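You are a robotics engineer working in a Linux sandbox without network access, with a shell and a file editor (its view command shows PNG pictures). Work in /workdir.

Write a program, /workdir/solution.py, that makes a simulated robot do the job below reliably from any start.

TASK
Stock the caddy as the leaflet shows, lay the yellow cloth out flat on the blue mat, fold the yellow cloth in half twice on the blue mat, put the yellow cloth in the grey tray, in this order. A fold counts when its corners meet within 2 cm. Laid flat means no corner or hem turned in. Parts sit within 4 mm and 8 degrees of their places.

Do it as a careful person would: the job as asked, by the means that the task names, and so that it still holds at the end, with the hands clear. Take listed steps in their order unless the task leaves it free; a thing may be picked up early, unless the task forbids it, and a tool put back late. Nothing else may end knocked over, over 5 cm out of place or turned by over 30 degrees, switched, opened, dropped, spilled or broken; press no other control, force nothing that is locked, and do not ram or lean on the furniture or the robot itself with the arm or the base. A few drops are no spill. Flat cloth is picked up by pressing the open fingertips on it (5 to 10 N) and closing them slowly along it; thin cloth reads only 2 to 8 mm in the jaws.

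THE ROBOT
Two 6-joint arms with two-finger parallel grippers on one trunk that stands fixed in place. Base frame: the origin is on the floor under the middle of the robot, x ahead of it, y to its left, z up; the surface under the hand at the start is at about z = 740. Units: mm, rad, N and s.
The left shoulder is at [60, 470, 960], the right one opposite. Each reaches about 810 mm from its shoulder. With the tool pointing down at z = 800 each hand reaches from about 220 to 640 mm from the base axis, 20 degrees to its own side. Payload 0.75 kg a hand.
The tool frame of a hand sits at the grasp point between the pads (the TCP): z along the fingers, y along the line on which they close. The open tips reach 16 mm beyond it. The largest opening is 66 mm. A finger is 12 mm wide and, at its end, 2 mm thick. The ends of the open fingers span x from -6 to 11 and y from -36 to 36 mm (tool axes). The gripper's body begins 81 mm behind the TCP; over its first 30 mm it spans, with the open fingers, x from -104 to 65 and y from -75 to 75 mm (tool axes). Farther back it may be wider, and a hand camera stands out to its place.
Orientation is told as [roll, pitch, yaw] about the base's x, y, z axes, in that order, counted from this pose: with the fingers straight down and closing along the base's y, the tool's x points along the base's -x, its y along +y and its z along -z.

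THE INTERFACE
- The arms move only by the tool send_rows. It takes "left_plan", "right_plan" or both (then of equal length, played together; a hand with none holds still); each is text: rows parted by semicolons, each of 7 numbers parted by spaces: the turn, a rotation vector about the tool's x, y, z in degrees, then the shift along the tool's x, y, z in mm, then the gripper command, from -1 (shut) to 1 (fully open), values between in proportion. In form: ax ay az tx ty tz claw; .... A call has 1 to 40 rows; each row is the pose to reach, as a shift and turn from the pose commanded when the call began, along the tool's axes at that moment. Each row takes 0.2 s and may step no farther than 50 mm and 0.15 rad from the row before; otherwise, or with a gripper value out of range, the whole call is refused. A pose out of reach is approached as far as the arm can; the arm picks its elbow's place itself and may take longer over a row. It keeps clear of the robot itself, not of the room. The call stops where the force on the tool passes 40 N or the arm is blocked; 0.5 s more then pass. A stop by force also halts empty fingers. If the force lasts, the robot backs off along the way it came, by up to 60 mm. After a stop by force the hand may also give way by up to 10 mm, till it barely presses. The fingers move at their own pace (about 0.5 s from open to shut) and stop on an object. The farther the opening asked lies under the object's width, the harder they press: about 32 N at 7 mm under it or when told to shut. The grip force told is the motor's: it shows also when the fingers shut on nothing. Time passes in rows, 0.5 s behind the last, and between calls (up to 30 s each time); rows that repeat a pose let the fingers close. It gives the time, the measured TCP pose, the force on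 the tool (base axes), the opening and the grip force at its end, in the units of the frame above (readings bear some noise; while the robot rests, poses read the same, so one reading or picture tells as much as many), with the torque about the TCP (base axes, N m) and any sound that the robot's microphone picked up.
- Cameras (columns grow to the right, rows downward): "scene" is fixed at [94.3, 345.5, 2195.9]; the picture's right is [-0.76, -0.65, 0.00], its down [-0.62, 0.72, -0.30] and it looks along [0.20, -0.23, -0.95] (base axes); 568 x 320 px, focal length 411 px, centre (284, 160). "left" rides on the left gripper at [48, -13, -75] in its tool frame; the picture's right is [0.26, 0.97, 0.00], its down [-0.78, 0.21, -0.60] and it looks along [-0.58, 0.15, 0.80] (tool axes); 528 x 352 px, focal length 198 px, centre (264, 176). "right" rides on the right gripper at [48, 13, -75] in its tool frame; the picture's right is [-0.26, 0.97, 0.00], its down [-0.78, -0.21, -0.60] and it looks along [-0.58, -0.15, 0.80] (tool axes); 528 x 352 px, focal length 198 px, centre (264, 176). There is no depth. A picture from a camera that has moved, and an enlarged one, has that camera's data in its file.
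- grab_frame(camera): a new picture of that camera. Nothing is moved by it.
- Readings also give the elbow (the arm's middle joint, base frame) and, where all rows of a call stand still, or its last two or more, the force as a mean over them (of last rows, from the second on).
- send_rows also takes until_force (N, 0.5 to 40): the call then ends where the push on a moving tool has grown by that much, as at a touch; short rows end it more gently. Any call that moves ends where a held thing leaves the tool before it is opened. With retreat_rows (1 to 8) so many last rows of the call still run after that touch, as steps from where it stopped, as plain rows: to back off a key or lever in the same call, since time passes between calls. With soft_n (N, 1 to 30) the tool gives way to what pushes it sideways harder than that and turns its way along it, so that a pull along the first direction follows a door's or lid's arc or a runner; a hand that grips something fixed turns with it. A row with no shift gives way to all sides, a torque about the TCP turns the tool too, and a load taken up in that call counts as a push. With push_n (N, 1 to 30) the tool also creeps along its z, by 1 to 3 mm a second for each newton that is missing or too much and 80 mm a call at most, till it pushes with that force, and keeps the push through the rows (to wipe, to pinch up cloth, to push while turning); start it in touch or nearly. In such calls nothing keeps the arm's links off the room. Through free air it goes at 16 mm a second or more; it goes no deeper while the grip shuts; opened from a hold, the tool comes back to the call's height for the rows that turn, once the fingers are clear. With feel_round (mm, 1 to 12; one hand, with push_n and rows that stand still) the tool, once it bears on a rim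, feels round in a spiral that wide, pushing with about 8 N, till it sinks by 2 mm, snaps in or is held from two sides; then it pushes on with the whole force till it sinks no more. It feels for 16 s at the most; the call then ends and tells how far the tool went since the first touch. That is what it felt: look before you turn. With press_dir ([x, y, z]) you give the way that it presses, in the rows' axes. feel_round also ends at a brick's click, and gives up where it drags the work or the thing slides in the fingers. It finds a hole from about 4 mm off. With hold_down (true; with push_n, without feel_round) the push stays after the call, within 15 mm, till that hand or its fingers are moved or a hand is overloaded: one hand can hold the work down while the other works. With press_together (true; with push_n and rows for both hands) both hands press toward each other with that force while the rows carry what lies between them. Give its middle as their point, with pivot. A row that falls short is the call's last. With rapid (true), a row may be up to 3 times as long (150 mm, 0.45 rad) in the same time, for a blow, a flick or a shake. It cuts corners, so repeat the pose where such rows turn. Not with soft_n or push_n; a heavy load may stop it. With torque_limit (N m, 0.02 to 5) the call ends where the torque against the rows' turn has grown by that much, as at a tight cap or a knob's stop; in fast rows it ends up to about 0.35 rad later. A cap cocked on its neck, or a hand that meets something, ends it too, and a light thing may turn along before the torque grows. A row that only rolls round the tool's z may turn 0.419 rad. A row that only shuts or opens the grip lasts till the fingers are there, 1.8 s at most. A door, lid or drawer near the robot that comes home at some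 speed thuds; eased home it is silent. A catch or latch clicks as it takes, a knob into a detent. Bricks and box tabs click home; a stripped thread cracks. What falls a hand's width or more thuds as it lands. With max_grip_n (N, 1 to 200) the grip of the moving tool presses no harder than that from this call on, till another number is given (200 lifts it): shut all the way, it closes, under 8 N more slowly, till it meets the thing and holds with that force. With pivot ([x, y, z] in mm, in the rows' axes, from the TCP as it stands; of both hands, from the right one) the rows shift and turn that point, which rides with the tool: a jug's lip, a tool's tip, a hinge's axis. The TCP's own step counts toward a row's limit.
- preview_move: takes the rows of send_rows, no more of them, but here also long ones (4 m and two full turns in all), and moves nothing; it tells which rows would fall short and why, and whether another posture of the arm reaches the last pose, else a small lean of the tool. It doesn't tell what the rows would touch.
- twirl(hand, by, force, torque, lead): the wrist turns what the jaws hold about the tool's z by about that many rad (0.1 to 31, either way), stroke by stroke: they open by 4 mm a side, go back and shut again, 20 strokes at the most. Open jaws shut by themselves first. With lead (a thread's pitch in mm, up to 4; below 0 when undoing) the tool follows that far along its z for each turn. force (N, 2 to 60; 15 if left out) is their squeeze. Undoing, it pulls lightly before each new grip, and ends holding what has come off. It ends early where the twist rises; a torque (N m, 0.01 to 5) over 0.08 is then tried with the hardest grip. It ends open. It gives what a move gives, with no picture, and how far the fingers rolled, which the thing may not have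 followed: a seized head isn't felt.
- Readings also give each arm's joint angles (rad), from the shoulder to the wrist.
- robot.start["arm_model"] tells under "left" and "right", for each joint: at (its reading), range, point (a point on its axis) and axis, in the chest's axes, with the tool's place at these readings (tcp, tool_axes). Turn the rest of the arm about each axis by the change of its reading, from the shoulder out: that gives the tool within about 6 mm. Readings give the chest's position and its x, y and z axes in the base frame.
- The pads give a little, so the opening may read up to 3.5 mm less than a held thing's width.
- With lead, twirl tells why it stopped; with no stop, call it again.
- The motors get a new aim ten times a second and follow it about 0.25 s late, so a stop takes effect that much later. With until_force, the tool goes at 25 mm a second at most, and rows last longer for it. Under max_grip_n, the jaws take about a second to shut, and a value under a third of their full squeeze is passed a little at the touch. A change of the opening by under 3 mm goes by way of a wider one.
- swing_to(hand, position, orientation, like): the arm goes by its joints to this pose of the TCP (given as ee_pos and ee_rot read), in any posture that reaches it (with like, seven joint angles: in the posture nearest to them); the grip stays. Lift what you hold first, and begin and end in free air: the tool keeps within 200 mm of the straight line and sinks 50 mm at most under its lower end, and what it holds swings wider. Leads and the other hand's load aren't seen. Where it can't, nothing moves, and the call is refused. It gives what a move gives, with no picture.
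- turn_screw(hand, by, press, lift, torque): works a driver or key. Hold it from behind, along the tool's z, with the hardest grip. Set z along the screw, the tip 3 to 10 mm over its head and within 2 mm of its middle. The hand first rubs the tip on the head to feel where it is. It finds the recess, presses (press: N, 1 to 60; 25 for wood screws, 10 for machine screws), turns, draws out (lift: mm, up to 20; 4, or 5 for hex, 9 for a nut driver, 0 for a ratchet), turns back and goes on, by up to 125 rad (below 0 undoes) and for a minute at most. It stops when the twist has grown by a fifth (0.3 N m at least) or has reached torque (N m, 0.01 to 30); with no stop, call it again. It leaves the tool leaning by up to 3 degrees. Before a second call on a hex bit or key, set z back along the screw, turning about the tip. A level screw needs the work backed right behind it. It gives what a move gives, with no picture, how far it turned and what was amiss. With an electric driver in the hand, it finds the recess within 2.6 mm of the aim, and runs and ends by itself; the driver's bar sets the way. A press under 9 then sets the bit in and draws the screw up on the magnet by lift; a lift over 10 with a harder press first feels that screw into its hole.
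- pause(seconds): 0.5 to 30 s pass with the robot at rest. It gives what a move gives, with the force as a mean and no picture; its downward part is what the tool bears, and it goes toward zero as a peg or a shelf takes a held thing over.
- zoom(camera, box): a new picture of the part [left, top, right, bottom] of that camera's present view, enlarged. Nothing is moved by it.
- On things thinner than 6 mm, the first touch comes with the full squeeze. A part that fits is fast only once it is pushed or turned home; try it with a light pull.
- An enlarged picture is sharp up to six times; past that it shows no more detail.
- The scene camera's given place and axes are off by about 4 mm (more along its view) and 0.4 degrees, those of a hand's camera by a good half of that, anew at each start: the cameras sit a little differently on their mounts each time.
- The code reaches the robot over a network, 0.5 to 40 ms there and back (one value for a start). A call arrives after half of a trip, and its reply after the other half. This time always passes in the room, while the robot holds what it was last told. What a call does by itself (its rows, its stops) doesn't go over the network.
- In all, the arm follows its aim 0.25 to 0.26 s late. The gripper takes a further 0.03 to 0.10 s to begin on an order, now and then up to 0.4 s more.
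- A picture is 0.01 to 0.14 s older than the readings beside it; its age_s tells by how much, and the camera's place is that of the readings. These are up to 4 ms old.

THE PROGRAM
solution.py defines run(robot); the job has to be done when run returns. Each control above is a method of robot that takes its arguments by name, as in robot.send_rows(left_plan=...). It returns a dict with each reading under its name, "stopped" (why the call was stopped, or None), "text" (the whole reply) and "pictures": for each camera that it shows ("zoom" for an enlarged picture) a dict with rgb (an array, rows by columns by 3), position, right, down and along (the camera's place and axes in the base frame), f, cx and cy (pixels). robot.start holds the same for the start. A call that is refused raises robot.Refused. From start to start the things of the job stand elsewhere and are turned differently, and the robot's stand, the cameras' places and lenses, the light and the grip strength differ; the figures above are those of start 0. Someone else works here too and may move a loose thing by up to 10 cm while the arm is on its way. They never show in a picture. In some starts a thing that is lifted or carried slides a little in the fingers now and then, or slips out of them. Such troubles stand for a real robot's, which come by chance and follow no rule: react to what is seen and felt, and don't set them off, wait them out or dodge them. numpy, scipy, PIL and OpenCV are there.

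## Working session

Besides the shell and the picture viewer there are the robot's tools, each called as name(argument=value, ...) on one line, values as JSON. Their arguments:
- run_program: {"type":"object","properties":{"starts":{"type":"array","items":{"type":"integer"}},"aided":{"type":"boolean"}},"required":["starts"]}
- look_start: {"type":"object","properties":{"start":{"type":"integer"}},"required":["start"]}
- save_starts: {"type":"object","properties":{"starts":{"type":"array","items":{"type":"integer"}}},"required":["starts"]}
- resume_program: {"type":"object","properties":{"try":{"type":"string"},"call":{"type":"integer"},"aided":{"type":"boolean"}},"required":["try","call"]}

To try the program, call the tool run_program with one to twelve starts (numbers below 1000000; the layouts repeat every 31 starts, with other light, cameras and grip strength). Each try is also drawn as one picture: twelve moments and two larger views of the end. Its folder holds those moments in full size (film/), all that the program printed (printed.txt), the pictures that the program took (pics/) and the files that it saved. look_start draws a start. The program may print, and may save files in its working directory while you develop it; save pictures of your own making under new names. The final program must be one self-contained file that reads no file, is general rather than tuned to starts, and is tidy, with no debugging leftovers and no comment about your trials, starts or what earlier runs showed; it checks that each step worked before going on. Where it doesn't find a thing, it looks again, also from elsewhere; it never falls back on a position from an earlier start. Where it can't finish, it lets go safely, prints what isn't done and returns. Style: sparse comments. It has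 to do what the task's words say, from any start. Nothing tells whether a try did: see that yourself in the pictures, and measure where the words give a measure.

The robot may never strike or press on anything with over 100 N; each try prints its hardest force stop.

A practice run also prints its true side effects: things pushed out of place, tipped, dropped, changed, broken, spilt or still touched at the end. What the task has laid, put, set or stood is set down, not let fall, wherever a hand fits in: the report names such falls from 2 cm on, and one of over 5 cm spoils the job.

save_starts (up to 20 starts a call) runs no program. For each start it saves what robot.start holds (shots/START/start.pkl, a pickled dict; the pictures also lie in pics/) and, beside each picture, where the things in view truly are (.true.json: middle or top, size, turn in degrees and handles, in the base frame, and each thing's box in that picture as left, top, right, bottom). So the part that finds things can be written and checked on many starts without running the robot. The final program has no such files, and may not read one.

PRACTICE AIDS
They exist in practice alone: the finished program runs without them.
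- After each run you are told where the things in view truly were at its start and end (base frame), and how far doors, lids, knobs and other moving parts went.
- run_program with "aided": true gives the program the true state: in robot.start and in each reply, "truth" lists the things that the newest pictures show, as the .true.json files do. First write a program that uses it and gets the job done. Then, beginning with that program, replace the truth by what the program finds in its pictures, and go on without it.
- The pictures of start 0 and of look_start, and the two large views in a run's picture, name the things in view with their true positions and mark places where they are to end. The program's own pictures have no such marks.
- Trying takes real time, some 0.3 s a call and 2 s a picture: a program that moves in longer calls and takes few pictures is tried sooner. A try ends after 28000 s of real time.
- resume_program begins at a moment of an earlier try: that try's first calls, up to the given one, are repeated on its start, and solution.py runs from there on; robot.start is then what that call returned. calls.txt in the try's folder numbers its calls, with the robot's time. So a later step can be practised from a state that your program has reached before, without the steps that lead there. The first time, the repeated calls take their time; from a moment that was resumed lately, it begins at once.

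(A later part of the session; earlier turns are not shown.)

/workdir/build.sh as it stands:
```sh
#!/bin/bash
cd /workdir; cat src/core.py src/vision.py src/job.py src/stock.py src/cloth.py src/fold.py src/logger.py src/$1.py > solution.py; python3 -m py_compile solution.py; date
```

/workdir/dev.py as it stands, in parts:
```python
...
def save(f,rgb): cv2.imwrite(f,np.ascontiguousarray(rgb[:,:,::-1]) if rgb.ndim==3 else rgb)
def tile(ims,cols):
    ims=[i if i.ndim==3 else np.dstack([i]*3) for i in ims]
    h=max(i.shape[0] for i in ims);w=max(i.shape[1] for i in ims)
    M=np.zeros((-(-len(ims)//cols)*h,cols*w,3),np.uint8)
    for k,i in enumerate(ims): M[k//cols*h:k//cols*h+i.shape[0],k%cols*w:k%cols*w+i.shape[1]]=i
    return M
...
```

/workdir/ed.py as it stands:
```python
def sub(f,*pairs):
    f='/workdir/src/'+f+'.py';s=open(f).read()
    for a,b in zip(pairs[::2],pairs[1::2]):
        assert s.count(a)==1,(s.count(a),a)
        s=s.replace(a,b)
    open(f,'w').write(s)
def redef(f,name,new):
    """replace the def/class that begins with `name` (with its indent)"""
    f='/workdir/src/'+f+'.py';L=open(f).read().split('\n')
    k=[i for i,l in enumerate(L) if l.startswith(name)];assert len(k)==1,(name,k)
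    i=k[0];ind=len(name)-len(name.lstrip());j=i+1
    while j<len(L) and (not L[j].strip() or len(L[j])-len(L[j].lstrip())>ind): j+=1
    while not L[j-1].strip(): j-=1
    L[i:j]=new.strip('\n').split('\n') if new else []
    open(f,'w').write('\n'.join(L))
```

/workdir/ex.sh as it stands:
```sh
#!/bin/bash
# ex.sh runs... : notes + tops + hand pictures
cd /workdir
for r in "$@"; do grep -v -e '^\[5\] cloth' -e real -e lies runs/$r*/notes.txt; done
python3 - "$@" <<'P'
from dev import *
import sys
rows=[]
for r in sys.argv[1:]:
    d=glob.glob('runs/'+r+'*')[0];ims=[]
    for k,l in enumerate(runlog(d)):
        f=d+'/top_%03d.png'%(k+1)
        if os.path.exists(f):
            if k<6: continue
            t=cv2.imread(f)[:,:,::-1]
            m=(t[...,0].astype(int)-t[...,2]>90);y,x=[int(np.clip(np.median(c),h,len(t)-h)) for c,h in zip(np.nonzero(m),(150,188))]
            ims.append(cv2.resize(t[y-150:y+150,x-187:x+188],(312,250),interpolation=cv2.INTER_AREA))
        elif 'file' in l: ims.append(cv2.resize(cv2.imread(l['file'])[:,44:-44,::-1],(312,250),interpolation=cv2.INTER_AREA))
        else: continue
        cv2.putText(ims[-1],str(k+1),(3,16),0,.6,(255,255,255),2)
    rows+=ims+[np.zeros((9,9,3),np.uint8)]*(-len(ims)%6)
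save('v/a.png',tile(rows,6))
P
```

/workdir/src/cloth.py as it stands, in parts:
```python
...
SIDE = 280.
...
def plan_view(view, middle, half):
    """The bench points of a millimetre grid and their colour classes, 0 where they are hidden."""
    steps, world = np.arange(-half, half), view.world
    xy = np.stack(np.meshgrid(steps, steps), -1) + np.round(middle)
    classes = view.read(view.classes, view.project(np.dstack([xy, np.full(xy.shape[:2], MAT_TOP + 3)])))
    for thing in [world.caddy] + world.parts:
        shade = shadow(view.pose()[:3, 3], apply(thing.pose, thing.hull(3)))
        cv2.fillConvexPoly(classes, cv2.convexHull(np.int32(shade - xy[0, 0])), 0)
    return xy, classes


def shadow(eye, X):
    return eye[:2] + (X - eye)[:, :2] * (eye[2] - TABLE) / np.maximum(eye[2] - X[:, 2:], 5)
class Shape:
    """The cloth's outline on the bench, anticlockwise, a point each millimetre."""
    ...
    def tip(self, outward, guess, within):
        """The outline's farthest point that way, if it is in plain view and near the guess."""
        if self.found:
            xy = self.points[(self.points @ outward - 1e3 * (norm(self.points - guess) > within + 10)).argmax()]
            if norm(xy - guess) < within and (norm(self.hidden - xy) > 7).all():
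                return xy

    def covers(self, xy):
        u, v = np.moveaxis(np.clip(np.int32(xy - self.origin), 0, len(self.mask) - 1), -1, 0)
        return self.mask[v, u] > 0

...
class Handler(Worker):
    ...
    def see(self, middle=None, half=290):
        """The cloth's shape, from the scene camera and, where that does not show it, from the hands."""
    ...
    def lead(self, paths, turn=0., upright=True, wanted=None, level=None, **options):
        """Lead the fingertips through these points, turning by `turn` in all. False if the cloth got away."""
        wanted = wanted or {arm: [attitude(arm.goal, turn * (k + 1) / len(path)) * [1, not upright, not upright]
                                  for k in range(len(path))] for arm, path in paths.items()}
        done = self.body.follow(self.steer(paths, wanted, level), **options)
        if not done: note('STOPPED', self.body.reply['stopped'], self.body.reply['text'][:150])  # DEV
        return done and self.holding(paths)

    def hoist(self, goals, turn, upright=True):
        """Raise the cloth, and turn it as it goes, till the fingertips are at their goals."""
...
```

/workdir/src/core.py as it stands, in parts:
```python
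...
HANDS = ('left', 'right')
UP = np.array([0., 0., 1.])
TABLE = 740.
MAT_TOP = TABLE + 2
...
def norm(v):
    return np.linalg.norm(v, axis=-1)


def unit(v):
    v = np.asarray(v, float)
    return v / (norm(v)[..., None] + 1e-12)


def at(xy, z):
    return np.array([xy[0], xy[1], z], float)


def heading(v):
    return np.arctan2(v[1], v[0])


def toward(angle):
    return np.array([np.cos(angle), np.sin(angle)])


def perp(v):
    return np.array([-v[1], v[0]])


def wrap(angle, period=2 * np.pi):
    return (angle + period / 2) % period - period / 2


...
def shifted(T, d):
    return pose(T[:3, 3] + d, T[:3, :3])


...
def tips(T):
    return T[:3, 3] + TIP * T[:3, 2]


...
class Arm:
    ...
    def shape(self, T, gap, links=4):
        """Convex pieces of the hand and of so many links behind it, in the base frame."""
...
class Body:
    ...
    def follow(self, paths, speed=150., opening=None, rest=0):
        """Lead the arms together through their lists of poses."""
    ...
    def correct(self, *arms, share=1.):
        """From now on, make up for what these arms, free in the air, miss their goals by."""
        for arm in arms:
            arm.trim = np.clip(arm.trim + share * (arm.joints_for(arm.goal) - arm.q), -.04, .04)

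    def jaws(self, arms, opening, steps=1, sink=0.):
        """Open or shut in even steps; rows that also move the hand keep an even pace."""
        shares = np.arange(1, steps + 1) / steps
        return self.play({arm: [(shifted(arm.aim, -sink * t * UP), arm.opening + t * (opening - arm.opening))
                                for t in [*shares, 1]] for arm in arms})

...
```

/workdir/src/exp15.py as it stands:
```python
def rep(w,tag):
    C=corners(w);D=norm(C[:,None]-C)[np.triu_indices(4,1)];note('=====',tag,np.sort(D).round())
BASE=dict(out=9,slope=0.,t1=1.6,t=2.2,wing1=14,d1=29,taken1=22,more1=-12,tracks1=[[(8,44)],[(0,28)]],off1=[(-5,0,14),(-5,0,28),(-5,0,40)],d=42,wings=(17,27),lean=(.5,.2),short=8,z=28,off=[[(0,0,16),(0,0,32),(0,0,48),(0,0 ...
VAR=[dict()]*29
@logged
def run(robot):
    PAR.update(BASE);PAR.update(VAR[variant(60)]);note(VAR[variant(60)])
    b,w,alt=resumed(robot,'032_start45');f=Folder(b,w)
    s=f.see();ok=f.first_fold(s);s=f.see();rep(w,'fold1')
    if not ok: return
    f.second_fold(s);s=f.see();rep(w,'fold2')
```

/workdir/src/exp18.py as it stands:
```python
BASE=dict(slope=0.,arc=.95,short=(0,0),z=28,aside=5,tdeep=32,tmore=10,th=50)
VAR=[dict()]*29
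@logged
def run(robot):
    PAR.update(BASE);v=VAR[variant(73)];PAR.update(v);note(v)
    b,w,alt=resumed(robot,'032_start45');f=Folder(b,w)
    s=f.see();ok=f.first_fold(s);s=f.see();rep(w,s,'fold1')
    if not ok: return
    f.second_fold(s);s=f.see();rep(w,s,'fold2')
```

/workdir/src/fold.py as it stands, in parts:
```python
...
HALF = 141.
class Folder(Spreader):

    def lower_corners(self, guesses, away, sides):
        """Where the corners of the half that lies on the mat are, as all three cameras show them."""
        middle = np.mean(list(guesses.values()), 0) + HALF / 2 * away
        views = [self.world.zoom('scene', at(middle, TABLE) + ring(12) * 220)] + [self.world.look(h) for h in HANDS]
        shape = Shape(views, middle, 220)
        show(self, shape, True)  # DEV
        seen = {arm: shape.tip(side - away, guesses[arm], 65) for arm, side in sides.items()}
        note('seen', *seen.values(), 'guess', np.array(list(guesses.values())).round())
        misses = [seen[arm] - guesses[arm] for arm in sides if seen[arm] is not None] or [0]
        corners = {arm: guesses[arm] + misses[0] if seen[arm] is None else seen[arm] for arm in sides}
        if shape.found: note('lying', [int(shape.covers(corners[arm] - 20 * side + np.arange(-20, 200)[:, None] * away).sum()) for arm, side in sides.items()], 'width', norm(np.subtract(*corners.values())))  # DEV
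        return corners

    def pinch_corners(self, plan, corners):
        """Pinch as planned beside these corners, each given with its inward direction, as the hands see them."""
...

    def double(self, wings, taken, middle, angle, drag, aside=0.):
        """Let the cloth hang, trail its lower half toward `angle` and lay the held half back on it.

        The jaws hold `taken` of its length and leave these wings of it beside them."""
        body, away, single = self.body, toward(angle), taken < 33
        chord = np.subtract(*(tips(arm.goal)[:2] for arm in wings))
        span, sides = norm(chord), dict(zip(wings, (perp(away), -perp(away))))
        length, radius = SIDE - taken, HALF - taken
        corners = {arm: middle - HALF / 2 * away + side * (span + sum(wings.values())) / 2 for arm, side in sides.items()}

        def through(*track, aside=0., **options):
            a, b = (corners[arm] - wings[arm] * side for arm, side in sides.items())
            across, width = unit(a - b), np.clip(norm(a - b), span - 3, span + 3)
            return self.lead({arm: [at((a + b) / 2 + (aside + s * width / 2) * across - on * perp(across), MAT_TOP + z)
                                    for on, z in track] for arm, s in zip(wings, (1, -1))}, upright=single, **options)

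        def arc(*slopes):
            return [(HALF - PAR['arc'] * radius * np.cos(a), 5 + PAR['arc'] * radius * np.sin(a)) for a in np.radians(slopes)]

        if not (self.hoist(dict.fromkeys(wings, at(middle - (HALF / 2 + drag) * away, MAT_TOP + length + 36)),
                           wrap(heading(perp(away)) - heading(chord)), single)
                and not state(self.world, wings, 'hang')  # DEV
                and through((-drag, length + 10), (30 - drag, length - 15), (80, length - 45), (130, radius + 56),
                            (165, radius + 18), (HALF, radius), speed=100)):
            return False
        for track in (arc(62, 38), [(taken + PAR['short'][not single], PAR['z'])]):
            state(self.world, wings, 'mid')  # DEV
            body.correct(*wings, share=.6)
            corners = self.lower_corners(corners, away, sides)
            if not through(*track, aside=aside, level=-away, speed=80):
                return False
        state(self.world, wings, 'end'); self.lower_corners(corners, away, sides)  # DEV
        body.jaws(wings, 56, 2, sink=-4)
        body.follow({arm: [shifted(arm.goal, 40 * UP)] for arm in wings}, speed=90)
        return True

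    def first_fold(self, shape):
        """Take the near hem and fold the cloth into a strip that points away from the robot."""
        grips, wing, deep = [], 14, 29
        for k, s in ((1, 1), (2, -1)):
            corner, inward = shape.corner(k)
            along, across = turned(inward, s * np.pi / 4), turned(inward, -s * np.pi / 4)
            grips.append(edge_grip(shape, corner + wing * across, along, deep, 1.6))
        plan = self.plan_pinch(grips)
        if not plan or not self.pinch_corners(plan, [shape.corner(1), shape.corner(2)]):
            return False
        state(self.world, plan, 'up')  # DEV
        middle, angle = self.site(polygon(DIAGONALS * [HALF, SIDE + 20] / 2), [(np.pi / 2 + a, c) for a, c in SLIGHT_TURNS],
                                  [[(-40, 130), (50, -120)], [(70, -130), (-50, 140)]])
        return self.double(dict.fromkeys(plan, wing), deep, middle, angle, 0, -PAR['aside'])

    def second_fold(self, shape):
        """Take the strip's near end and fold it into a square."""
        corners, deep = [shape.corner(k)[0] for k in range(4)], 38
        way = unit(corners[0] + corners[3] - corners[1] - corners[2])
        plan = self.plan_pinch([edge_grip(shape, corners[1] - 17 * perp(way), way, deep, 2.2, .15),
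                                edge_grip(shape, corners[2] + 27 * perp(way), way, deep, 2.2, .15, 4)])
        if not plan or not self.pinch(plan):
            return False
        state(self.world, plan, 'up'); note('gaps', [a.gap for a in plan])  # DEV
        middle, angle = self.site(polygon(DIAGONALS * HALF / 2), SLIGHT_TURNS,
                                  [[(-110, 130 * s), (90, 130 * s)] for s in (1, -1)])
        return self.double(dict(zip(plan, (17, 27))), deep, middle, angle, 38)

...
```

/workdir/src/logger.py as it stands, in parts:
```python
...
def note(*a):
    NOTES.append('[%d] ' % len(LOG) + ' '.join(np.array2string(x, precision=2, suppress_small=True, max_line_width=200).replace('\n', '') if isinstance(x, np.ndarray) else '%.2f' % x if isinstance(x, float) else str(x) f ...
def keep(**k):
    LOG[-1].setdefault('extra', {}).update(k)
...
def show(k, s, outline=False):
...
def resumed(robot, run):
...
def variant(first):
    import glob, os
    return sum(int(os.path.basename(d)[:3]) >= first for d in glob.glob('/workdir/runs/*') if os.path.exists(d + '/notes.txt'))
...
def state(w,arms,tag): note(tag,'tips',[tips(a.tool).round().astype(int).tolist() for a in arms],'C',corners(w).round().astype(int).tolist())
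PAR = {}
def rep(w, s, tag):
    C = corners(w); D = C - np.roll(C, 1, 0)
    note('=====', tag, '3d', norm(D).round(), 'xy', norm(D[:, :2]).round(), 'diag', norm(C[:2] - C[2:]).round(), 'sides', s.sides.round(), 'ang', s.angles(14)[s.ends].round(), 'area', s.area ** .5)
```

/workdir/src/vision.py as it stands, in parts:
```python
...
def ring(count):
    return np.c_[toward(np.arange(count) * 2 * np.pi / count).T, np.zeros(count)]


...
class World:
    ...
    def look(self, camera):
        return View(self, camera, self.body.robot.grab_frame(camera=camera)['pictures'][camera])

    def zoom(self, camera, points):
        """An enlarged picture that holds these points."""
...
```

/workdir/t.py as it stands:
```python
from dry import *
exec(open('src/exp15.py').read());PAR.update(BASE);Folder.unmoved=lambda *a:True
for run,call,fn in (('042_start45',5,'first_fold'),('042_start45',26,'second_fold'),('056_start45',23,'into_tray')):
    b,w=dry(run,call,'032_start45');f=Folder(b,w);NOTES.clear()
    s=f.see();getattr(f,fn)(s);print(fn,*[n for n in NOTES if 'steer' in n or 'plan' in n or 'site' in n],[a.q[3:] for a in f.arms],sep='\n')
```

```bash
cd /workdir && sed -i 's/exp15/exp18/' t.py && time python3 t.py
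```

```text
first_fold
[0] plan 9.29 [('left', [249.0, 87.0], 17, 28, 38), ('right', [270.0, -161.0], 8, 11, 38)]
[0] site 72.93 [397.02 -33.67] 1.57
[0] steer room [27, 39] apart 30.89 short [0, 0] end [[-1, -23, -11], [-1, 3, -23]]
[0] steer room [60, 60] apart 40.50 short [0, 0] end [[0, -2, -1], [0, 22, -20]]
[0] steer room [35, 60] apart 36.79 short [0, 0] end [[-1, -1, -14], [11, 3, -17]]
[0] steer room [20, 60] apart inf short [0, 0] end [[7, -15, -14], [0, 1, -11]]
[array([ 0.26,  1.11, -1.67]), array([-0.1 ,  1.01, -2.82])]
second_fold
[0] plan 13.11 [('left', [284.0, 30.0], 0, 23, 47), ('right', [281.0, -63.0], 8, 5, 47)]
[0] site 0.47 [391.02 -21.67] 0.00
[0] steer room [31, 39] apart 29.70 short [0, 0] end [[0, -2, 0], [0, 0, 2]]
[0] steer room [60, 60] apart 31.18 short [0, 0] end [[0, -1, 0], [0, 1, 0]]
[0] steer room [60, 60] apart 30.13 short [0, 0] end [[2, 0, 1], [0, 0, 1]]
[0] steer room [57, 51] apart 30.28 short [0, 0] end [[0, 0, 0], [0, 0, 0]]
[array([-0.46,  0.56,  1.09]), array([0.13, 0.89, 2.36])]
into_tray
[0] steer room [43] apart  short [0] end [[0, 0, 0]]
[0] steer room [13] apart  short [0] end [[0, 0, 0]]
[array([0.07, 1.63, 0.03]), array([ 0.02,  0.7 , -0.  ])]
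real	0m7.243s
user	0m7.038s
sys	0m0.186s
```

resume_program(try="032_start45", call=276, aided=true)

```text
start 45: the program ran to its end; ended at 497 s after 57 calls; force stops 0; side effects: none; picture: runs/073_start45/film.png
truly, at the start (base frame, mm): cleaning caddy middle [335.0, 417.0, 757.0], turned 80.0 degrees; alcohol dispenser middle [383.0, 232.0, 789.0], turned -150.0 degrees; flux remover can middle [557.0, 330.0, 802.0], turned -53.0 degrees; lacquer bottle middle [452.0, 410.0, 786.0], turned -99.0 degrees; swab tube middle [566.0, 34.0, 794.0], turned 178.0 degrees; flux bottle middle [463.0, 266.0, 790.0], turned -80.0 degrees; solder tube middle [603.0, 207.0, 780.0], turned -58.0 degrees; yellow cloth middle [613.0, -384.0, 758.0], its own corners [[575.0, -414.0, 741.0], [633.0, -459.0, 743.0], [700.0, -308.0, 741.0], [555.0, -353.0, 746.0]], 27% lying open; blue mat top [425.0, -40.0, 742.0], turned -90.0 degrees; clean tray top [358.0, -375.0, 744.0], turned -90.0 degrees; grey tray middle [358.0, -375.0, 750.0], turned -90.0 degrees
truly, at the end (base frame, mm): cleaning caddy middle [335.0, 417.0, 757.0], turned 80.0 degrees; alcohol dispenser middle [299.0, 361.0, 794.0], turned -137.0 degrees; flux remover can middle [310.0, 429.0, 807.0], turned -107.0 degrees; lacquer bottle middle [318.0, 486.0, 791.0], turned 169.0 degrees; swab tube middle [360.0, 351.0, 797.0], turned 64.0 degrees; flux bottle middle [371.0, 417.0, 795.0], turned -62.0 degrees; solder tube middle [382.0, 476.0, 785.0], turned -45.0 degrees; yellow cloth middle [382.0, -16.0, 748.0], its own corners [[316.0, -77.0, 761.0], [344.0, -69.0, 743.0], [316.0, -86.0, 760.0], [318.0, -74.0, 756.0]], 26% lying open; blue mat top [425.0, -40.0,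 742.0], turned -90.0 degrees; clean tray top [358.0, -375.0, 744.0], turned -90.0 degrees; grey tray middle [358.0, -375.0, 750.0], turned -90.0 degrees
```

```bash
cd /workdir && ./ex.sh 073 | grep -v -e 'steer room \[60, 60' -e press
```

```text
[0] {}
[3] site 2.64 [385.02  -9.67] 0.00
[5] plan 9.29 [('left', [249.0, 87.0], 17, 28, 38), ('right', [270.0, -161.0], 8, 11, 38)]
[7] refine left [237.97 100.09] [237.07 107.27]
[8] refine right [ 260.76 -175.63] [ 260.76 -175.54]
[13] nipped [2.3, 2.0] [[5.0, -4.0, 1.0], [-2.0, -4.0, -0.0]] [0.048, -0.037]
[14] up tips [[251, 92, 770], [270, -160, 764]] C [[244, 103, 768], [272, -173, 762], [519, -165, 753], [502, 116, 743]]
[14] site 72.93 [397.02 -33.67] 1.57
[14] steer room [29, 44] apart 29.94 short [0, 0] end [[-1, -23, -11], [-1, 3, -23]]
[15] hang tips [[272, -101, 1033], [522, -103, 1023]] C [[261, -108, 1024], [534, -103, 1029], [541, -99, 777], [261, -102, 776]]
[15] steer room [57, 60] apart 46.58 short [0, 0] end [[0, -2, -1], [0, 21, -23]]
[16] mid tips [[271, 37, 859], [524, 35, 851]] C [[259, 31, 851], [536, 34, 857], [545, -91, 743], [264, -95, 745]]
[19] seen [265.59 -91.78] [544.03 -86.17] guess [[ 256. -104.] [ 538. -104.]]
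[19] lying [166, 145] width 278.49
[19] steer room [53, 60] apart 31.04 short [0, 0] end [[0, -1, -2], [17, 10, -23]]
[20] mid tips [[283, -34, 813], [534, -28, 812]] C [[272, -39, 804], [545, -23, 819], [546, -96, 743], [265, -91, 745]]
[23] seen [265.48 -89.22] None guess [[266. -92.] [544. -86.]]
[23] lying [144, 44] width 278.49
[23] steer room [40, 60] apart 38.45 short [0, 0] end [[0, -1, -1], [0, 8, -19]]
[24] end tips [[283, -57, 769], [534, -55, 771]] C [[272, -62, 761], [545, -51, 776], [546, -96, 743], [265, -91, 745]]
[27] seen [265.67 -89.45] None guess [[265. -89.] [544. -84.]]
[27] lying [92, 76] width 278.49
[32] cloth [[270 -85 744] [552 -75 750] [548 -99 743] [265 -90 743]] 0.50 762.00 area 198.81 [  7 282  25 283]
[32] ===== fold1 3d [  7. 282.  25. 283.] xy [  7. 282.  24. 283.] diag [278. 287.] sides [285. 132. 279. 137.] ang [101. 103.  93.  99.] area 198.81
[32] plan 14.37 [('left', [282.0, 27.0], -8, 34, 47), ('right', [283.0, -61.0], 8, 2, 47)]
[34] unmoved 1.91
[35] unmoved 0.955
[39] nipped [2.7, 6.2] [[-0.0, -5.0, 2.0], [0.0, -3.0, -0.0]] [0.058, 0.049]
[40] up tips [[280, 27, 771], [283, -60, 767]] C [[270, -80, 773], [528, -61, 749], [527, -85, 743], [272, -78, 764]]
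[40] gaps [2.7, 3.5]
[40] site 0.47 [391.02 -21.67] 0.00
[40] steer room [36, 47] apart 31.58 short [0, 0] end [[0, 0, 0], [0, 0, 0]]
[41] hang tips [[279, 21, 1020], [280, -66, 1014]] C [[267, -87, 1019], [299, -69, 759], [285, -74, 756], [269, -85, 1011]]
[42] mid tips [[457, 25, 844], [459, -59, 847]] C [[445, -80, 851], [341, -68, 743], [311, -85, 755], [449, -78, 842]]
[45] seen [314.57  53.07] [313.6 -85.1] guess [[321.  45.] [321. -88.]]
[45] lying [174, 167] width 138.18
[46] mid tips [[376, 32, 808], [377, -55, 808]] C [[364, -75, 814], [341, -68, 743], [311, -85, 755], [366, -73, 805]]
[49] seen None None guess [[315.  53.] [314. -85.]]
[49] lying [146, 152] width 138.18
[50] end tips [[350, 32, 773], [351, -56, 773]] C [[337, -76, 780], [341, -68, 743], [311, -86, 755], [339, -73, 771]]
[53] seen [312.    54.34] None guess [[315.  53.] [314. -85.]]
[53] lying [144, 138] width 138.18
[57] cloth [[312 -76 761] [340 -68 743] [312 -85 760] [314 -73 756]] 0.26 768.00 area 140.62 [ 6 34 36 12]
[57] ===== fold2 3d [ 6. 34. 37. 13.] xy [ 4. 29. 33. 12.] diag [ 9. 29.] sides [136. 137. 132. 141.] ang [113. 100. 101. 108.] area 140.62
```

View /workdir/v/a.png

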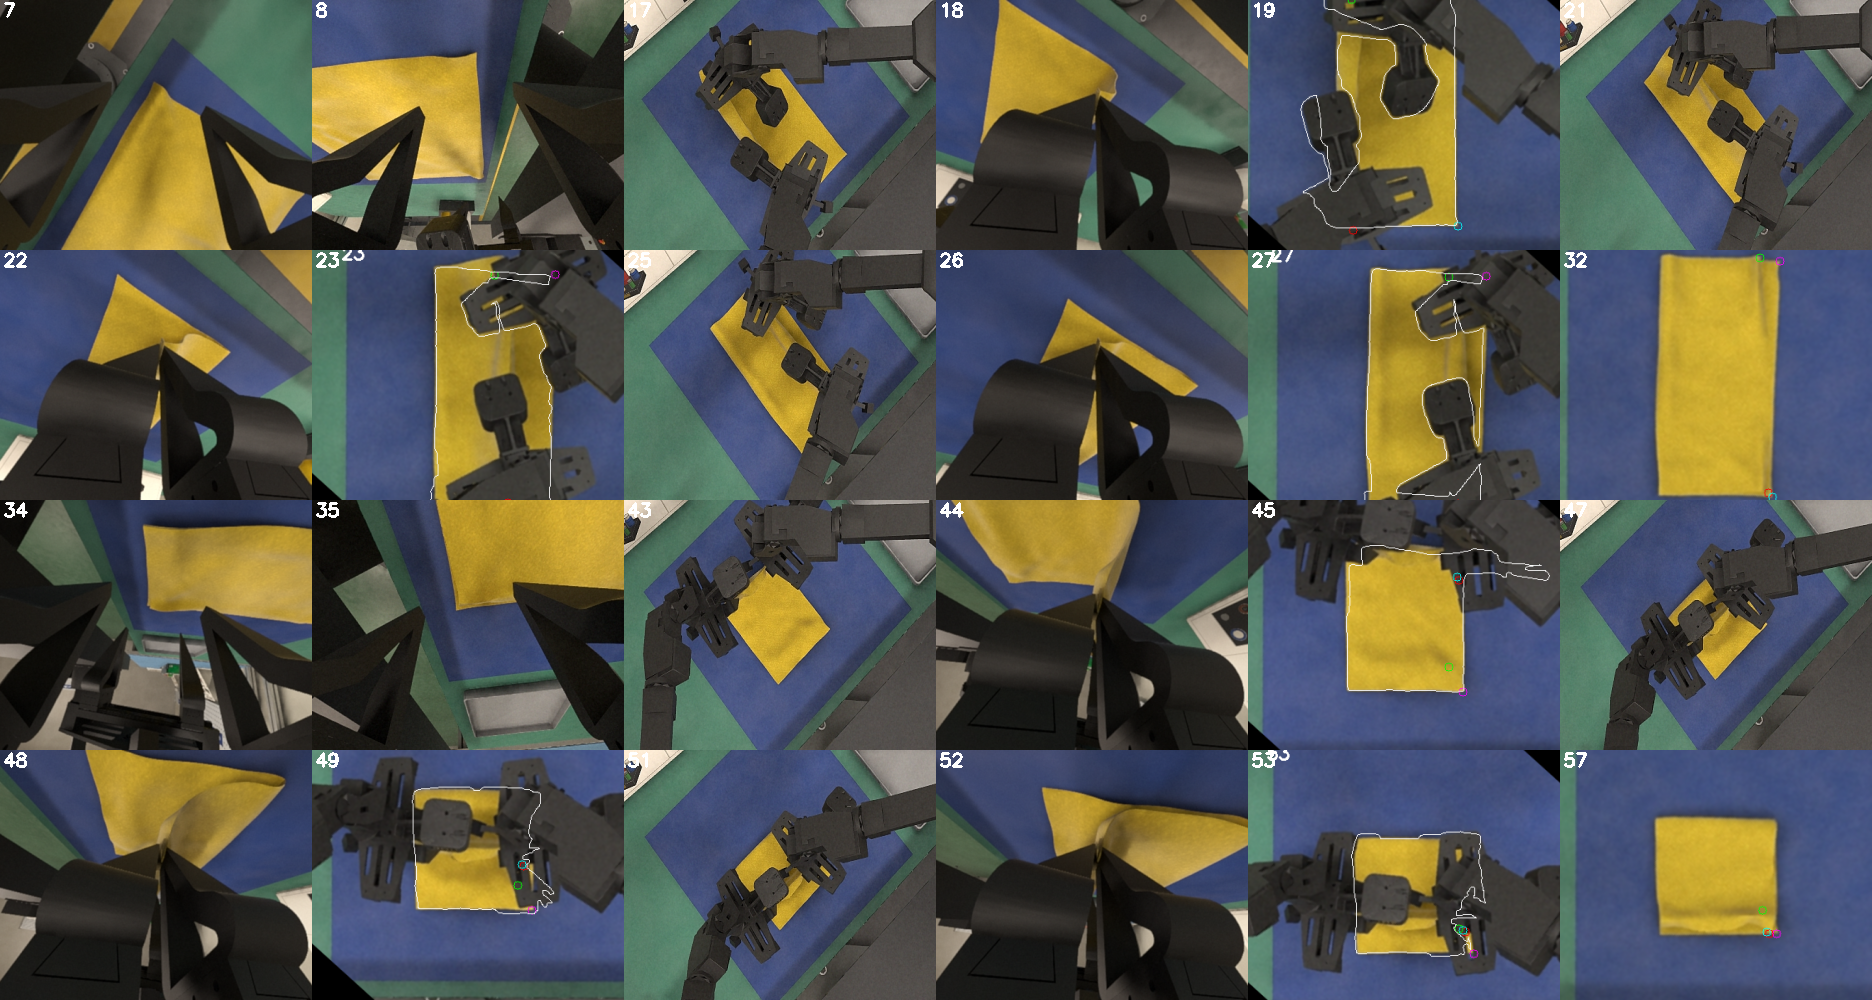

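```bash
cd /workdir
python3 - <<'P'
from ed import *
sub('cloth',"""    def covers(self, xy):""","""    def overhang(self, xy, outward):
        \"\"\"How far the nearest visible stretch of edge that faces this way lies beyond xy; 0 if there is none.\"\"\"
        facing = unit(np.roll(self.points, -5, 0) - np.roll(self.points, 5, 0)) @ perp(outward) > .9
        offs = self.points[facing & (norm(self.points[:, None] - self.hidden) > 4).all(1)] - xy
        offs = offs[(abs(offs @ outward) < 14) & (norm(offs) < 130)]
        return np.median(offs[norm(offs).argsort()[:30]] @ outward) if len(offs) > 8 else 0.

    def covers(self, xy):""")
sub('fold',"""        if shape.found: note('lying'""","""        if shape.found:
            corners = {arm: xy + sum(shape.overhang(xy, way) * way for way in (sides[arm], -away)) for arm, xy in corners.items()}
        note('corners', *corners.values())
        if shape.found: note('lying'""",
"length, radius = SIDE - taken, HALF - taken","length, radius = SIDE - 28, HALF - taken",
"MAT_TOP + length + 36","MAT_TOP + length + 28",
"""through((-drag, length + 10), (30 - drag, length - 15), (80, length - 45), (130, radius + 56),
                            (165, radius + 18), (HALF, radius), speed=100)):""",
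"""through((10 - drag, length + drag / 4), *[(on, length - z) for on, z in PAR['ramp']], (HALF, radius), speed=PAR['v'])):""",
"angle, 0, -PAR['aside'])","angle, 20, -PAR['aside'])","angle, 38)","angle, 55)",
"; self.lower_corners(corners, away, sides)  # DEV","  # DEV")
open('src/exp18.py','w').write('''BASE=dict(slope=0.,arc=.95,short=(-5,0),z=28,aside=5,tdeep=32,tmore=10,th=50,v=100,ramp=[(45,8),(110,28),(150,62),(163,105)])
VAR=[dict(),dict(v=200),dict(),dict()]*9
@logged
def run(robot):
    PAR.update(BASE);v=VAR[variant(74)];PAR.update(v);note(v)
    b,w,alt=resumed(robot,'032_start45');f=Folder(b,w)
    s=f.see()
    if s.area>250**2:
        ok=f.first_fold(s);s=f.see();rep(w,s,'fold1')
        if not ok: return
    f.second_fold(s);s=f.see();rep(w,s,'fold2')
''')
P
./build.sh exp18; python3 t.py | grep -c steer
cat > tt.sh <<'E'
#!/bin/bash
# tt.sh runs... : short notes + tops only
cd /workdir
for r in "$@"; do grep -v -e '^\[5\] cloth' -e real -e lies -e steer -e press -e unmoved -e 'seen' -e '^\[3\] site' runs/$r*/notes.txt; done
python3 - "$@" <<'P'
from dev import *
import sys
rows=[]
for r in sys.argv[1:]:
    ims=[]
    for f in sorted(glob.glob('runs/'+r+'*/top_*.png')):
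        if f.endswith('005.png'): continue
        t=cv2.imread(f)[:,:,::-1]
        m=(t[...,0].astype(int)-t[...,2]>90);y,x=[int(np.clip(np.median(c),h,len(t)-h)) for c,h in zip(np.nonzero(m),(155,155))]
        ims.append(cv2.resize(t[y-155:y+155,x-155:x+155],(230,230),interpolation=cv2.INTER_AREA));cv2.putText(ims[-1],r+':'+f[-7:-4],(3,16),0,.5,(255,255,255),1)
    rows+=ims+[np.zeros((9,9,3),np.uint8)]*(-len(ims)%3)
save('v/a.png',tile(rows,6))
P
E
chmod +x tt.sh
```

```text
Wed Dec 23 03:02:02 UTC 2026
10
```

resume_program(try="032_start45", call=276, aided=true)

```text
start 45: the program ran to its end; ended at 494 s after 52 calls; force stops 0; side effects: none; picture: runs/074_start45/film.png
truly, at the start (base frame, mm): cleaning caddy middle [335.0, 417.0, 757.0], turned 80.0 degrees; alcohol dispenser middle [383.0, 232.0, 789.0], turned -150.0 degrees; flux remover can middle [557.0, 330.0, 802.0], turned -53.0 degrees; lacquer bottle middle [452.0, 410.0, 786.0], turned -99.0 degrees; swab tube middle [566.0, 34.0, 794.0], turned 178.0 degrees; flux bottle middle [463.0, 266.0, 790.0], turned -80.0 degrees; solder tube middle [603.0, 207.0, 780.0], turned -58.0 degrees; yellow cloth middle [613.0, -384.0, 758.0], its own corners [[575.0, -414.0, 741.0], [633.0, -459.0, 743.0], [700.0, -308.0, 741.0], [555.0, -353.0, 746.0]], 27% lying open; blue mat top [425.0, -40.0, 742.0], turned -90.0 degrees; clean tray top [358.0, -375.0, 744.0], turned -90.0 degrees; grey tray middle [358.0, -375.0, 750.0], turned -90.0 degrees
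truly, at the end (base frame, mm): cleaning caddy middle [335.0, 417.0, 757.0], turned 80.0 degrees; alcohol dispenser middle [299.0, 361.0, 794.0], turned -137.0 degrees; flux remover can middle [310.0, 429.0, 807.0], turned -107.0 degrees; lacquer bottle middle [318.0, 486.0, 791.0], turned 169.0 degrees; swab tube middle [360.0, 351.0, 797.0], turned 64.0 degrees; flux bottle middle [371.0, 417.0, 795.0], turned -62.0 degrees; solder tube middle [382.0, 476.0, 785.0], turned -45.0 degrees; yellow cloth middle [451.0, -18.0, 748.0], its own corners [[379.0, -81.0, 746.0], [385.0, -75.0, 744.0], [378.0, -75.0, 748.0], [381.0, -70.0, 747.0]], 25% lying open; blue mat top [425.0, -40.0, 742.0], turned -90.0 degrees; clean tray top [358.0, -375.0, 744.0], turned -90.0 degrees; grey tray middle [358.0, -375.0, 750.0], turned -90.0 degrees
```

resume_program(try="032_start45", call=276, aided=true)

```text
start 45: the program ran to its end; ended at 495 s after 52 calls; force stops 1, the hardest at 40 N; side effects: none; picture: runs/075_start45/film.png
truly, at the start (base frame, mm): cleaning caddy middle [335.0, 417.0, 757.0], turned 80.0 degrees; alcohol dispenser middle [383.0, 232.0, 789.0], turned -150.0 degrees; flux remover can middle [557.0, 330.0, 802.0], turned -53.0 degrees; lacquer bottle middle [452.0, 410.0, 786.0], turned -99.0 degrees; swab tube middle [566.0, 34.0, 794.0], turned 178.0 degrees; flux bottle middle [463.0, 266.0, 790.0], turned -80.0 degrees; solder tube middle [603.0, 207.0, 780.0], turned -58.0 degrees; yellow cloth middle [613.0, -384.0, 758.0], its own corners [[575.0, -414.0, 741.0], [633.0, -459.0, 743.0], [700.0, -308.0, 741.0], [555.0, -353.0, 746.0]], 27% lying open; blue mat top [425.0, -40.0, 742.0], turned -90.0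 degrees; clean tray top [358.0, -375.0, 744.0], turned -90.0 degrees; grey tray middle [358.0, -375.0, 750.0], turned -90.0 degrees
truly, at the end (base frame, mm): cleaning caddy middle [335.0, 417.0, 757.0], turned 80.0 degrees; alcohol dispenser middle [299.0, 361.0, 794.0], turned -137.0 degrees; flux remover can middle [310.0, 429.0, 807.0], turned -107.0 degrees; lacquer bottle middle [318.0, 486.0, 791.0], turned 169.0 degrees; swab tube middle [360.0, 351.0, 797.0], turned 64.0 degrees; flux bottle middle [371.0, 417.0, 795.0], turned -62.0 degrees; solder tube middle [382.0, 476.0, 785.0], turned -45.0 degrees; yellow cloth middle [423.0, -11.0, 748.0], its own corners [[330.0, -93.0, 749.0], [405.0, -33.0, 749.0], [374.0, -45.0, 743.0], [326.0, -81.0, 743.0]], 32% lying open; blue mat top [425.0, -40.0, 742.0], turned -90.0 degrees; clean tray top [358.0, -375.0, 744.0], turned -90.0 degrees; grey tray middle [358.0, -375.0, 750.0], turned -90.0 degrees
```

```bash
cd /workdir && ./tt.sh 074 075
```

```text
[0] {}
[5] plan 9.29 [('left', [249.0, 87.0], 17, 28, 38), ('right', [270.0, -161.0], 8, 11, 38)]
[7] refine left [238.02  99.88] [236.31 107.26]
[8] refine right [ 260.73 -175.63] [ 262.2 -175.8]
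[13] nipped [2.0, 2.3] [[2.0, -7.0, 1.0], [-0.0, -3.0, -0.0]] [0.043, -0.037]
[14] up tips [[249, 92, 769], [272, -160, 765]] C [[242, 105, 767], [269, -158, 781], [522, -162, 753], [499, 119, 743]]
[14] site 72.93 [397.02 -33.67] 1.57
[15] hang tips [[273, -122, 1028], [524, -124, 1017]] C [[259, -131, 1020], [516, -125, 1034], [536, -110, 767], [258, -133, 771]]
[16] mid tips [[272, 36, 857], [524, 35, 853]] C [[257, 30, 848], [515, 28, 869], [540, -56, 743], [261, -52, 745]]
[19] corners [262. -50.] [541.   -52.51]
[19] lying [137, 128] width 279.01
[20] mid tips [[281, 7, 814], [533, 6, 809]] C [[267, 2, 804], [522, -1, 823], [541, -59, 743], [261, -50, 745]]
[23] corners [263. -48.] [553.   -50.65]
[23] lying [142, 75] width 290.01
[24] end tips [[284, -21, 769], [541, -28, 771]] C [[270, -26, 759], [531, -34, 786], [543, -62, 743], [262, -49, 745]]
[29] cloth [[272 -52 743] [547 -48 756] [544 -62 743] [262 -48 745]] 0.50 757.00 area 198.07 [ 10 275  19 282]
[29] ===== fold1 3d [ 11. 275.  19. 282.] xy [ 11. 275.  14. 282.] diag [272. 285.] sides [286. 124. 279. 137.] ang [ 99. 108. 101. 119.] area 198.07
[29] plan 15.22 [('left', [279.0, 61.0], -8, 28, 47), ('right', [280.0, -18.0], 8, 5, 47)]
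[37] nipped [3.5, 2.3] [[-4.0, -2.0, 2.0], [-3.0, -2.0, -1.0]] [0.046, 0.036]
[38] up tips [[278, 58, 775], [281, -13, 774]] C [[264, -31, 780], [525, -41, 754], [523, -55, 743], [268, -29, 769]]
[38] gaps [2.7, 2.3]
[38] site 0.47 [391.02 -21.67] 0.00
[39] hang tips [[262, 16, 1029], [264, -60, 1027]] C [[247, -81, 1035], [299, -70, 773], [276, -73, 768], [252, -78, 1021]]
[40] mid tips [[460, 20, 850], [462, -50, 858]] C [[445, -71, 867], [381, -75, 743], [375, -74, 752], [451, -68, 852]]
[43] corners [390.51  49.32] [378. -75.]
[43] lying [139, 137] width 124.95
[44] mid tips [[451, 19, 810], [440, -55, 810]] C [[423, -75, 817], [381, -75, 743], [375, -75, 752], [428, -72, 805]]
[47] corners [388.    49.32] [377.   -80.29]
[47] lying [144, 148] width 130.07
[48] end tips [[421, 22, 771], [412, -53, 773]] C [[396, -72, 777], [380, -75, 743], [375, -75, 751], [400, -70, 768]]
[52] cloth [[375 -80 746] [381 -74 744] [374 -74 748] [377 -69 747]] 0.25 779.00 area 140.86 [11  8  8  5]
[52] ===== fold2 3d [11.  9.  8.  6.] xy [11.  8.  7.  6.] diag [6. 7.] sides [124. 142. 133. 139.] ang [114. 100. 107. 117.] area 140.86
[0] {'v': 200}
[5] plan 9.29 [('left', [249.0, 87.0], 17, 28, 38), ('right', [270.0, -161.0], 8, 11, 38)]
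[7] refine left [237.97 100.09] [236.74 107.54]
[8] refine right [ 260.76 -175.63] [ 261.2 -175.8]
[13] nipped [2.0, 2.3] [[2.0, -8.0, 1.0], [-1.0, -3.0, -0.0]] [0.041, -0.038]
[14] up tips [[250, 92, 769], [272, -159, 765]] C [[243, 105, 768], [274, -172, 763], [520, -163, 753], [500, 119, 743]]
[14] site 72.93 [397.02 -33.67] 1.57
[15] hang tips [[272, -122, 1026], [524, -121, 1020]] C [[259, -131, 1017], [536, -121, 1025], [546, -106, 774], [267, -134, 767]]
[16] mid tips [[269, 38, 857], [522, 38, 851]] C [[255, 32, 847], [535, 37, 857], [544, -53, 743], [265, -52, 745]]
[19] corners [266.  -49.1] [545.39 -50.07]
[19] lying [140, 130] width 279.39
[20] mid tips [[287, 8, 814], [536, 9, 812]] C [[273, 3, 804], [545, 12, 822], [548, -62, 743], [268, -47, 745]]
[23] corners [269.8 -45. ] [558.   -45.67]
[23] lying [143, 71] width 288.20
[24] end tips [[293, -17, 770], [544, -20, 771]] C [[279, -23, 760], [553, -15, 780], [550, -65, 743], [269, -46, 745]]
[29] cloth [[283 -52 743] [562 -34 747] [551 -65 743] [270 -45 745]] 0.50 761.00 area 198.06 [ 14 279  33 281]
[29] ===== fold1 3d [ 15. 280.  33. 282.] xy [ 15. 280.  33. 282.] diag [268. 292.] sides [287. 124. 278. 136.] ang [ 93. 109. 113. 100.] area 198.06
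[29] plan 15.35 [('left', [292.0, 63.0], -8, 28, 47), ('right', [288.0, -17.0], 8, 5, 47)]
[36] STOPPED stopped in row 3 (left hand): the force on the tool passed its limit at 40 N (the readings are from after the stop); the commanded pose is now the measured one
[37] nipped [6.2, 2.3] [[-7.0, 1.0, 2.0], [-4.0, -1.0, -0.0]] [0.03, 0.036]
[38] up tips [[285, 61, 776], [286, -18, 770]] C [[270, -56, 788], [534, -24, 747], [525, -57, 743], [274, -33, 766]]
[38] gaps [3.1, 2.3]
[38] site 0.47 [391.02 -21.67] 0.00
[39] hang tips [[260, 19, 1030], [262, -63, 1026]] C [[260, -102, 1049], [282, -48, 771], [266, -58, 769], [250, -78, 1023]]
[40] mid tips [[459, 22, 852], [460, -56, 855]] C [[451, -94, 877], [403, -34, 751], [373, -47, 751], [449, -72, 851]]
[43] corners [320.52  42.42] [320.52 -85.75]
[43] lying [125, 88] width 128.17
[44] mid tips [[385, 23, 810], [385, -57, 811]] C [[374, -94, 831], [403, -34, 751], [372, -47, 750], [373, -73, 808]]
[47] corners [320.52  42.42] [320.52 -85.75]
[47] lying [118, 133] width 128.17
[48] end tips [[357, 23, 773], [357, -57, 773]] C [[343, -93, 791], [401, -34, 750], [370, -46, 747], [345, -73, 770]]
[52] cloth [[326 -92 749] [401 -32 749] [370 -44 743] [322 -80 743]] 0.32 767.00 area 156.99 [14 96 33 59]
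[52] ===== fold2 3d [14. 96. 34. 60.] xy [13. 96. 33. 60.] diag [65. 93.] sides [172. 129. 158. 143.] ang [114. 100. 109. 114.] area 156.99
```

View /workdir/v/a.png

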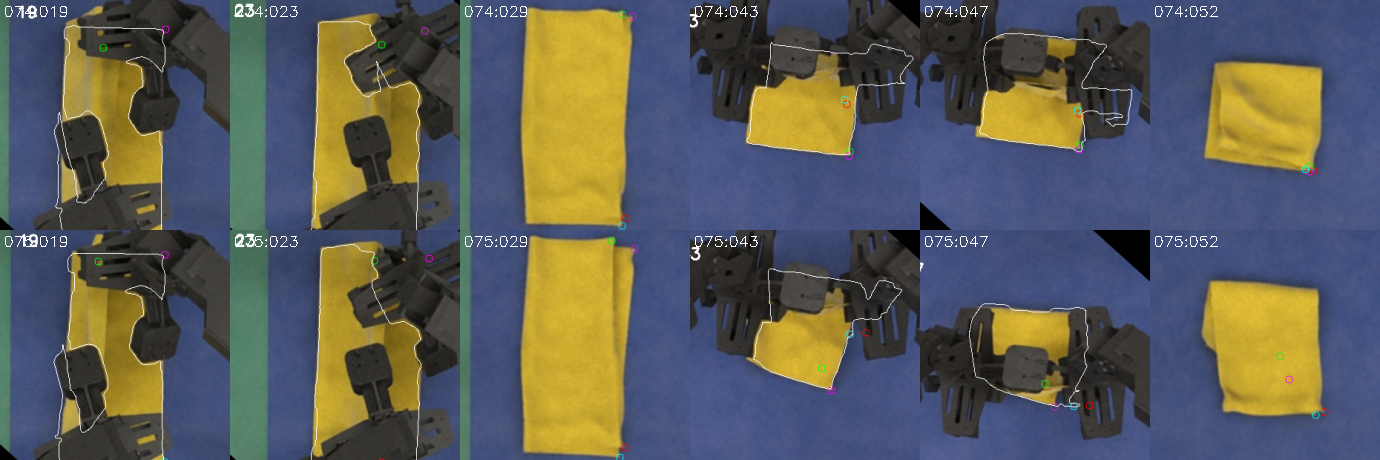

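```bash
cd /workdir
python3 - <<'P'
from ed import *
redef('cloth','    def overhang','')
sub('cloth',"                return xy\n\n\n","                return xy\n\n")
redef('fold','    def lower_corners','''
    def lower_corners(self, guesses, away, sides, within):
        """Where the corners of the half that lies on the mat are, as all three cameras show them."""
        middle = np.mean(list(guesses.values()), 0) + HALF / 2 * away
        views = [self.world.zoom('scene', at(middle, TABLE) + ring(12) * 220)] + [self.world.look(h) for h in HANDS]
        shape = Shape(views, middle, 220)
        show(self, shape, True)  # DEV
        seen = {arm: shape.tip(side - 1.3 * away, guesses[arm], within) for arm, side in sides.items()}
        note('corners', *seen.values(), 'guess', np.array(list(guesses.values())).round())
        misses = [seen[arm] - guesses[arm] for arm in sides if seen[arm] is not None] or [0]
        return {arm: guesses[arm] + misses[0] if seen[arm] is None else seen[arm] for arm in sides}
''')
redef('fold','    def double','''
    def double(self, wings, taken, middle, angle, run, aside=0., cant=0.):
        """Let the cloth hang, trail its lower half toward `angle` and lay the held half back on it.

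        The jaws hold `taken` of its length and leave these wings of it beside them. It touches down over `run`."""
        body, away, single = self.body, toward(angle), not cant
        chord = np.subtract(*(tips(arm.goal)[:2] for arm in wings))
        span, sides = norm(chord), dict(zip(wings, (perp(away), -perp(away))))
        length, radius = SIDE - 28, HALF - taken - 5
        corners = {arm: middle - HALF / 2 * away + side * (span + sum(wings.values())) / 2 for arm, side in sides.items()}

        def through(*track, aside=0., cant=0., **options):
            a, b = (corners[arm] - wings[arm] * side for arm, side in sides.items())
            across, width = unit(a - b), np.clip(norm(a - b), span - 3, span + 3)
            between = (a + b) / 2 if single else b + width / 2 * across
            return self.lead({arm: [at(between + (aside + s * width / 2) * across - on * perp(across), MAT_TOP + z - s * cant)
                                    for on, z in track] for arm, s in zip(wings, (1, -1))}, upright=single, **options)

        if not (self.hoist(dict.fromkeys(wings, at(middle + (50 - run - HALF / 2) * away, MAT_TOP + length + 28)),
                           wrap(heading(perp(away)) - heading(chord)), single)
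                and not state(self.world, wings, 'hang')  # DEV
                and through((58 - run, length + 12), (55, length - 28), (110, length - 80), cant=cant, speed=100)
                and through((160, radius + 22), (HALF, radius + 2), speed=100)):
            return False
        for track, within in (([(HALF - .47 * radius, .86 * radius)], 90),
                              ([(HALF - .78 * radius, .6 * radius), (taken + (PAR['z'] - 28) * .3, PAR['z'])], 20)):
            state(self.world, wings, 'mid')  # DEV
            body.correct(*wings, share=.6)
            corners = self.lower_corners(corners, away, sides, within)
            if not through(*track, aside=aside, level=-away, speed=80):
                return False
        state(self.world, wings, 'end'); keep(end=([a.tool for a in wings], away, list(corners.values()), dict(PAR)))  # DEV
        body.jaws(wings, 56, 2, sink=-4)
        body.follow({arm: [shifted(arm.goal, 40 * UP)] for arm in wings}, speed=90)
        return True
''')
sub('fold',"deep, middle, angle, 20, -PAR['aside'])","24, middle, angle, 75, aside=-5)","deep, middle, angle, 55)","33, middle, angle, 155, cant=3)",
"[[(-110, 130 * s), (90, 130 * s)] for s in (1, -1)]","[[(-170, 130 * s), (90, 130 * s)] for s in (1, -1)]")
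P
cat tops.py; python3 tops.py 200 032_start36 032_start44 032_start41 032_start43 2>&1 | tail -3; ls -d runs/032*
```

```text
from dev import *
import sys
rows=[[cv2.resize(cv2.imread(f)[30:-30,30:-30,::-1],(int(sys.argv[1]),)*2,interpolation=cv2.INTER_AREA) for f in sorted(glob.glob(r+'/top_*.png'))] for r in sys.argv[2:]]
n=min(max(map(len,rows)),1900//int(sys.argv[1]));ims=[]
for r in rows: ims+=r+[np.zeros((9,9,3),np.uint8)]*(-len(r)%n)
save('v/a.png',tile(ims,n))
    for r in rows: ims+=r+[np.zeros((9,9,3),np.uint8)]*(-len(r)%n)
                                                        ~~~~~~~^~
ZeroDivisionError: integer modulo by zero
runs/032_start36
runs/032_start41
runs/032_start43
runs/032_start44
runs/032_start45
runs/032_start46
```

```bash
cd /workdir && python3 tops.py 158 runs/032*; grep -h -e pairs -e MISSED -e 'unmoved [0-9][0-9]' -e 'unmoved [89]' -e PUT runs/032_start{36,44,41}/notes.txt | cut -c1-70
```

```text
[197] pairs [(0.06, 202, False), (0.06, 199, False), (0.06, 199, False
[210] pairs [(0.09, 300, False), (0.08, 276, False), (0.08, 257, False
[212] unmoved 9.7115
[214] pairs [(0.09, 300, False), (0.08, 276, False), (0.08, 257, False
[225] pairs [(0.09, 302, False), (0.09, 283, False), (0.08, 259, False
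[242] pairs [(0.08, 349, False), (0.08, 315, False), (0.0, 315, True)]
[260] pairs [(0.09, 385, False), (0.0, 385, True), (0.0, 385, True)]
[276] pairs [(0.09, 388, False)]
[289] pairs [(0.09, 388, False)]
[317] pairs [(0.12, 402, False), (0.09, 297, False), (0.08, 282, False
[319] unmoved 9.1708
[321] pairs [(0.12, 402, False), (0.09, 298, False), (0.08, 282, False
[336] pairs [(0.09, 391, False), (0.0, 391, True), (0.0, 391, True)]
[197] pairs [(0.07, 225, False), (0.06, 208, False), (0.06, 206, False
[199] unmoved 12.415
[201] pairs [(0.07, 226, False), (0.06, 208, False), (0.06, 205, False
[214] pairs [(0.09, 304, False), (0.09, 301, False), (0.06, 194, False
[218] unmoved 9.5851
[222] pairs [(0.09, 304, False), (0.09, 301, False), (0.06, 193, False
[240] pairs [(0.08, 329, False), (0.07, 263, False), (0.07, 232, True)
[243] unmoved 9.4236
[245] pairs [(0.08, 329, False), (0.07, 263, False), (0.07, 232, True)
[256] pairs [(0.08, 332, False), (0.07, 274, False), (0.07, 241, True)
[270] pairs [(0.08, 308, False), (0.08, 310, False), (0.07, 303, False
[292] pairs [(0.1, 399, False), (0.08, 303, False), (0.07, 255, False)
[295] unmoved 10.6665
[297] pairs [(0.1, 400, False), (0.08, 303, False), (0.07, 256, False)
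[308] pairs [(0.1, 394, False), (0.08, 306, False), (0.07, 259, False)
[315] PUT DOWN [('left', 0.0), ('right', 2.5)]
[197] pairs [(0.07, 232, False), (0.06, 211, False), (0.06, 204, False
[199] unmoved 20.9187
[201] pairs [(0.07, 234, False), (0.06, 214, False), (0.06, 202, False
[214] pairs [(0.1, 338, False), (0.08, 254, False), (0.07, 221, False)
[234] pairs [(0.19, 254, True), (0.15, 264, True), (0.09, 378, False)]
[252] pairs [(0.86, 277, True), (0.34, 251, True), (0.22, 275, True)]
[265] pairs [(0.86, 256, True), (0.3, 249, True), (0.2, 225, True)]
[278] pairs [(0.51, 247, True), (0.48, 286, True), (0.45, 260, True)]
[294] pairs [(0.64, 275, True), (0.59, 241, True), (0.42, 276, True)]
[310] pairs [(0.48, 262, True), (0.44, 270, True), (0.38, 276, True)]
[326] pairs [(0.66, 274, True), (0.48, 258, True), (0.11, 246, True)]
[341] pairs [(0.45, 274, True), (0.39, 251, True), (0.32, 268, True)]
[356] pairs [(0.29, 270, True), (0.14, 253, True), (0.11, 233, True)]
```

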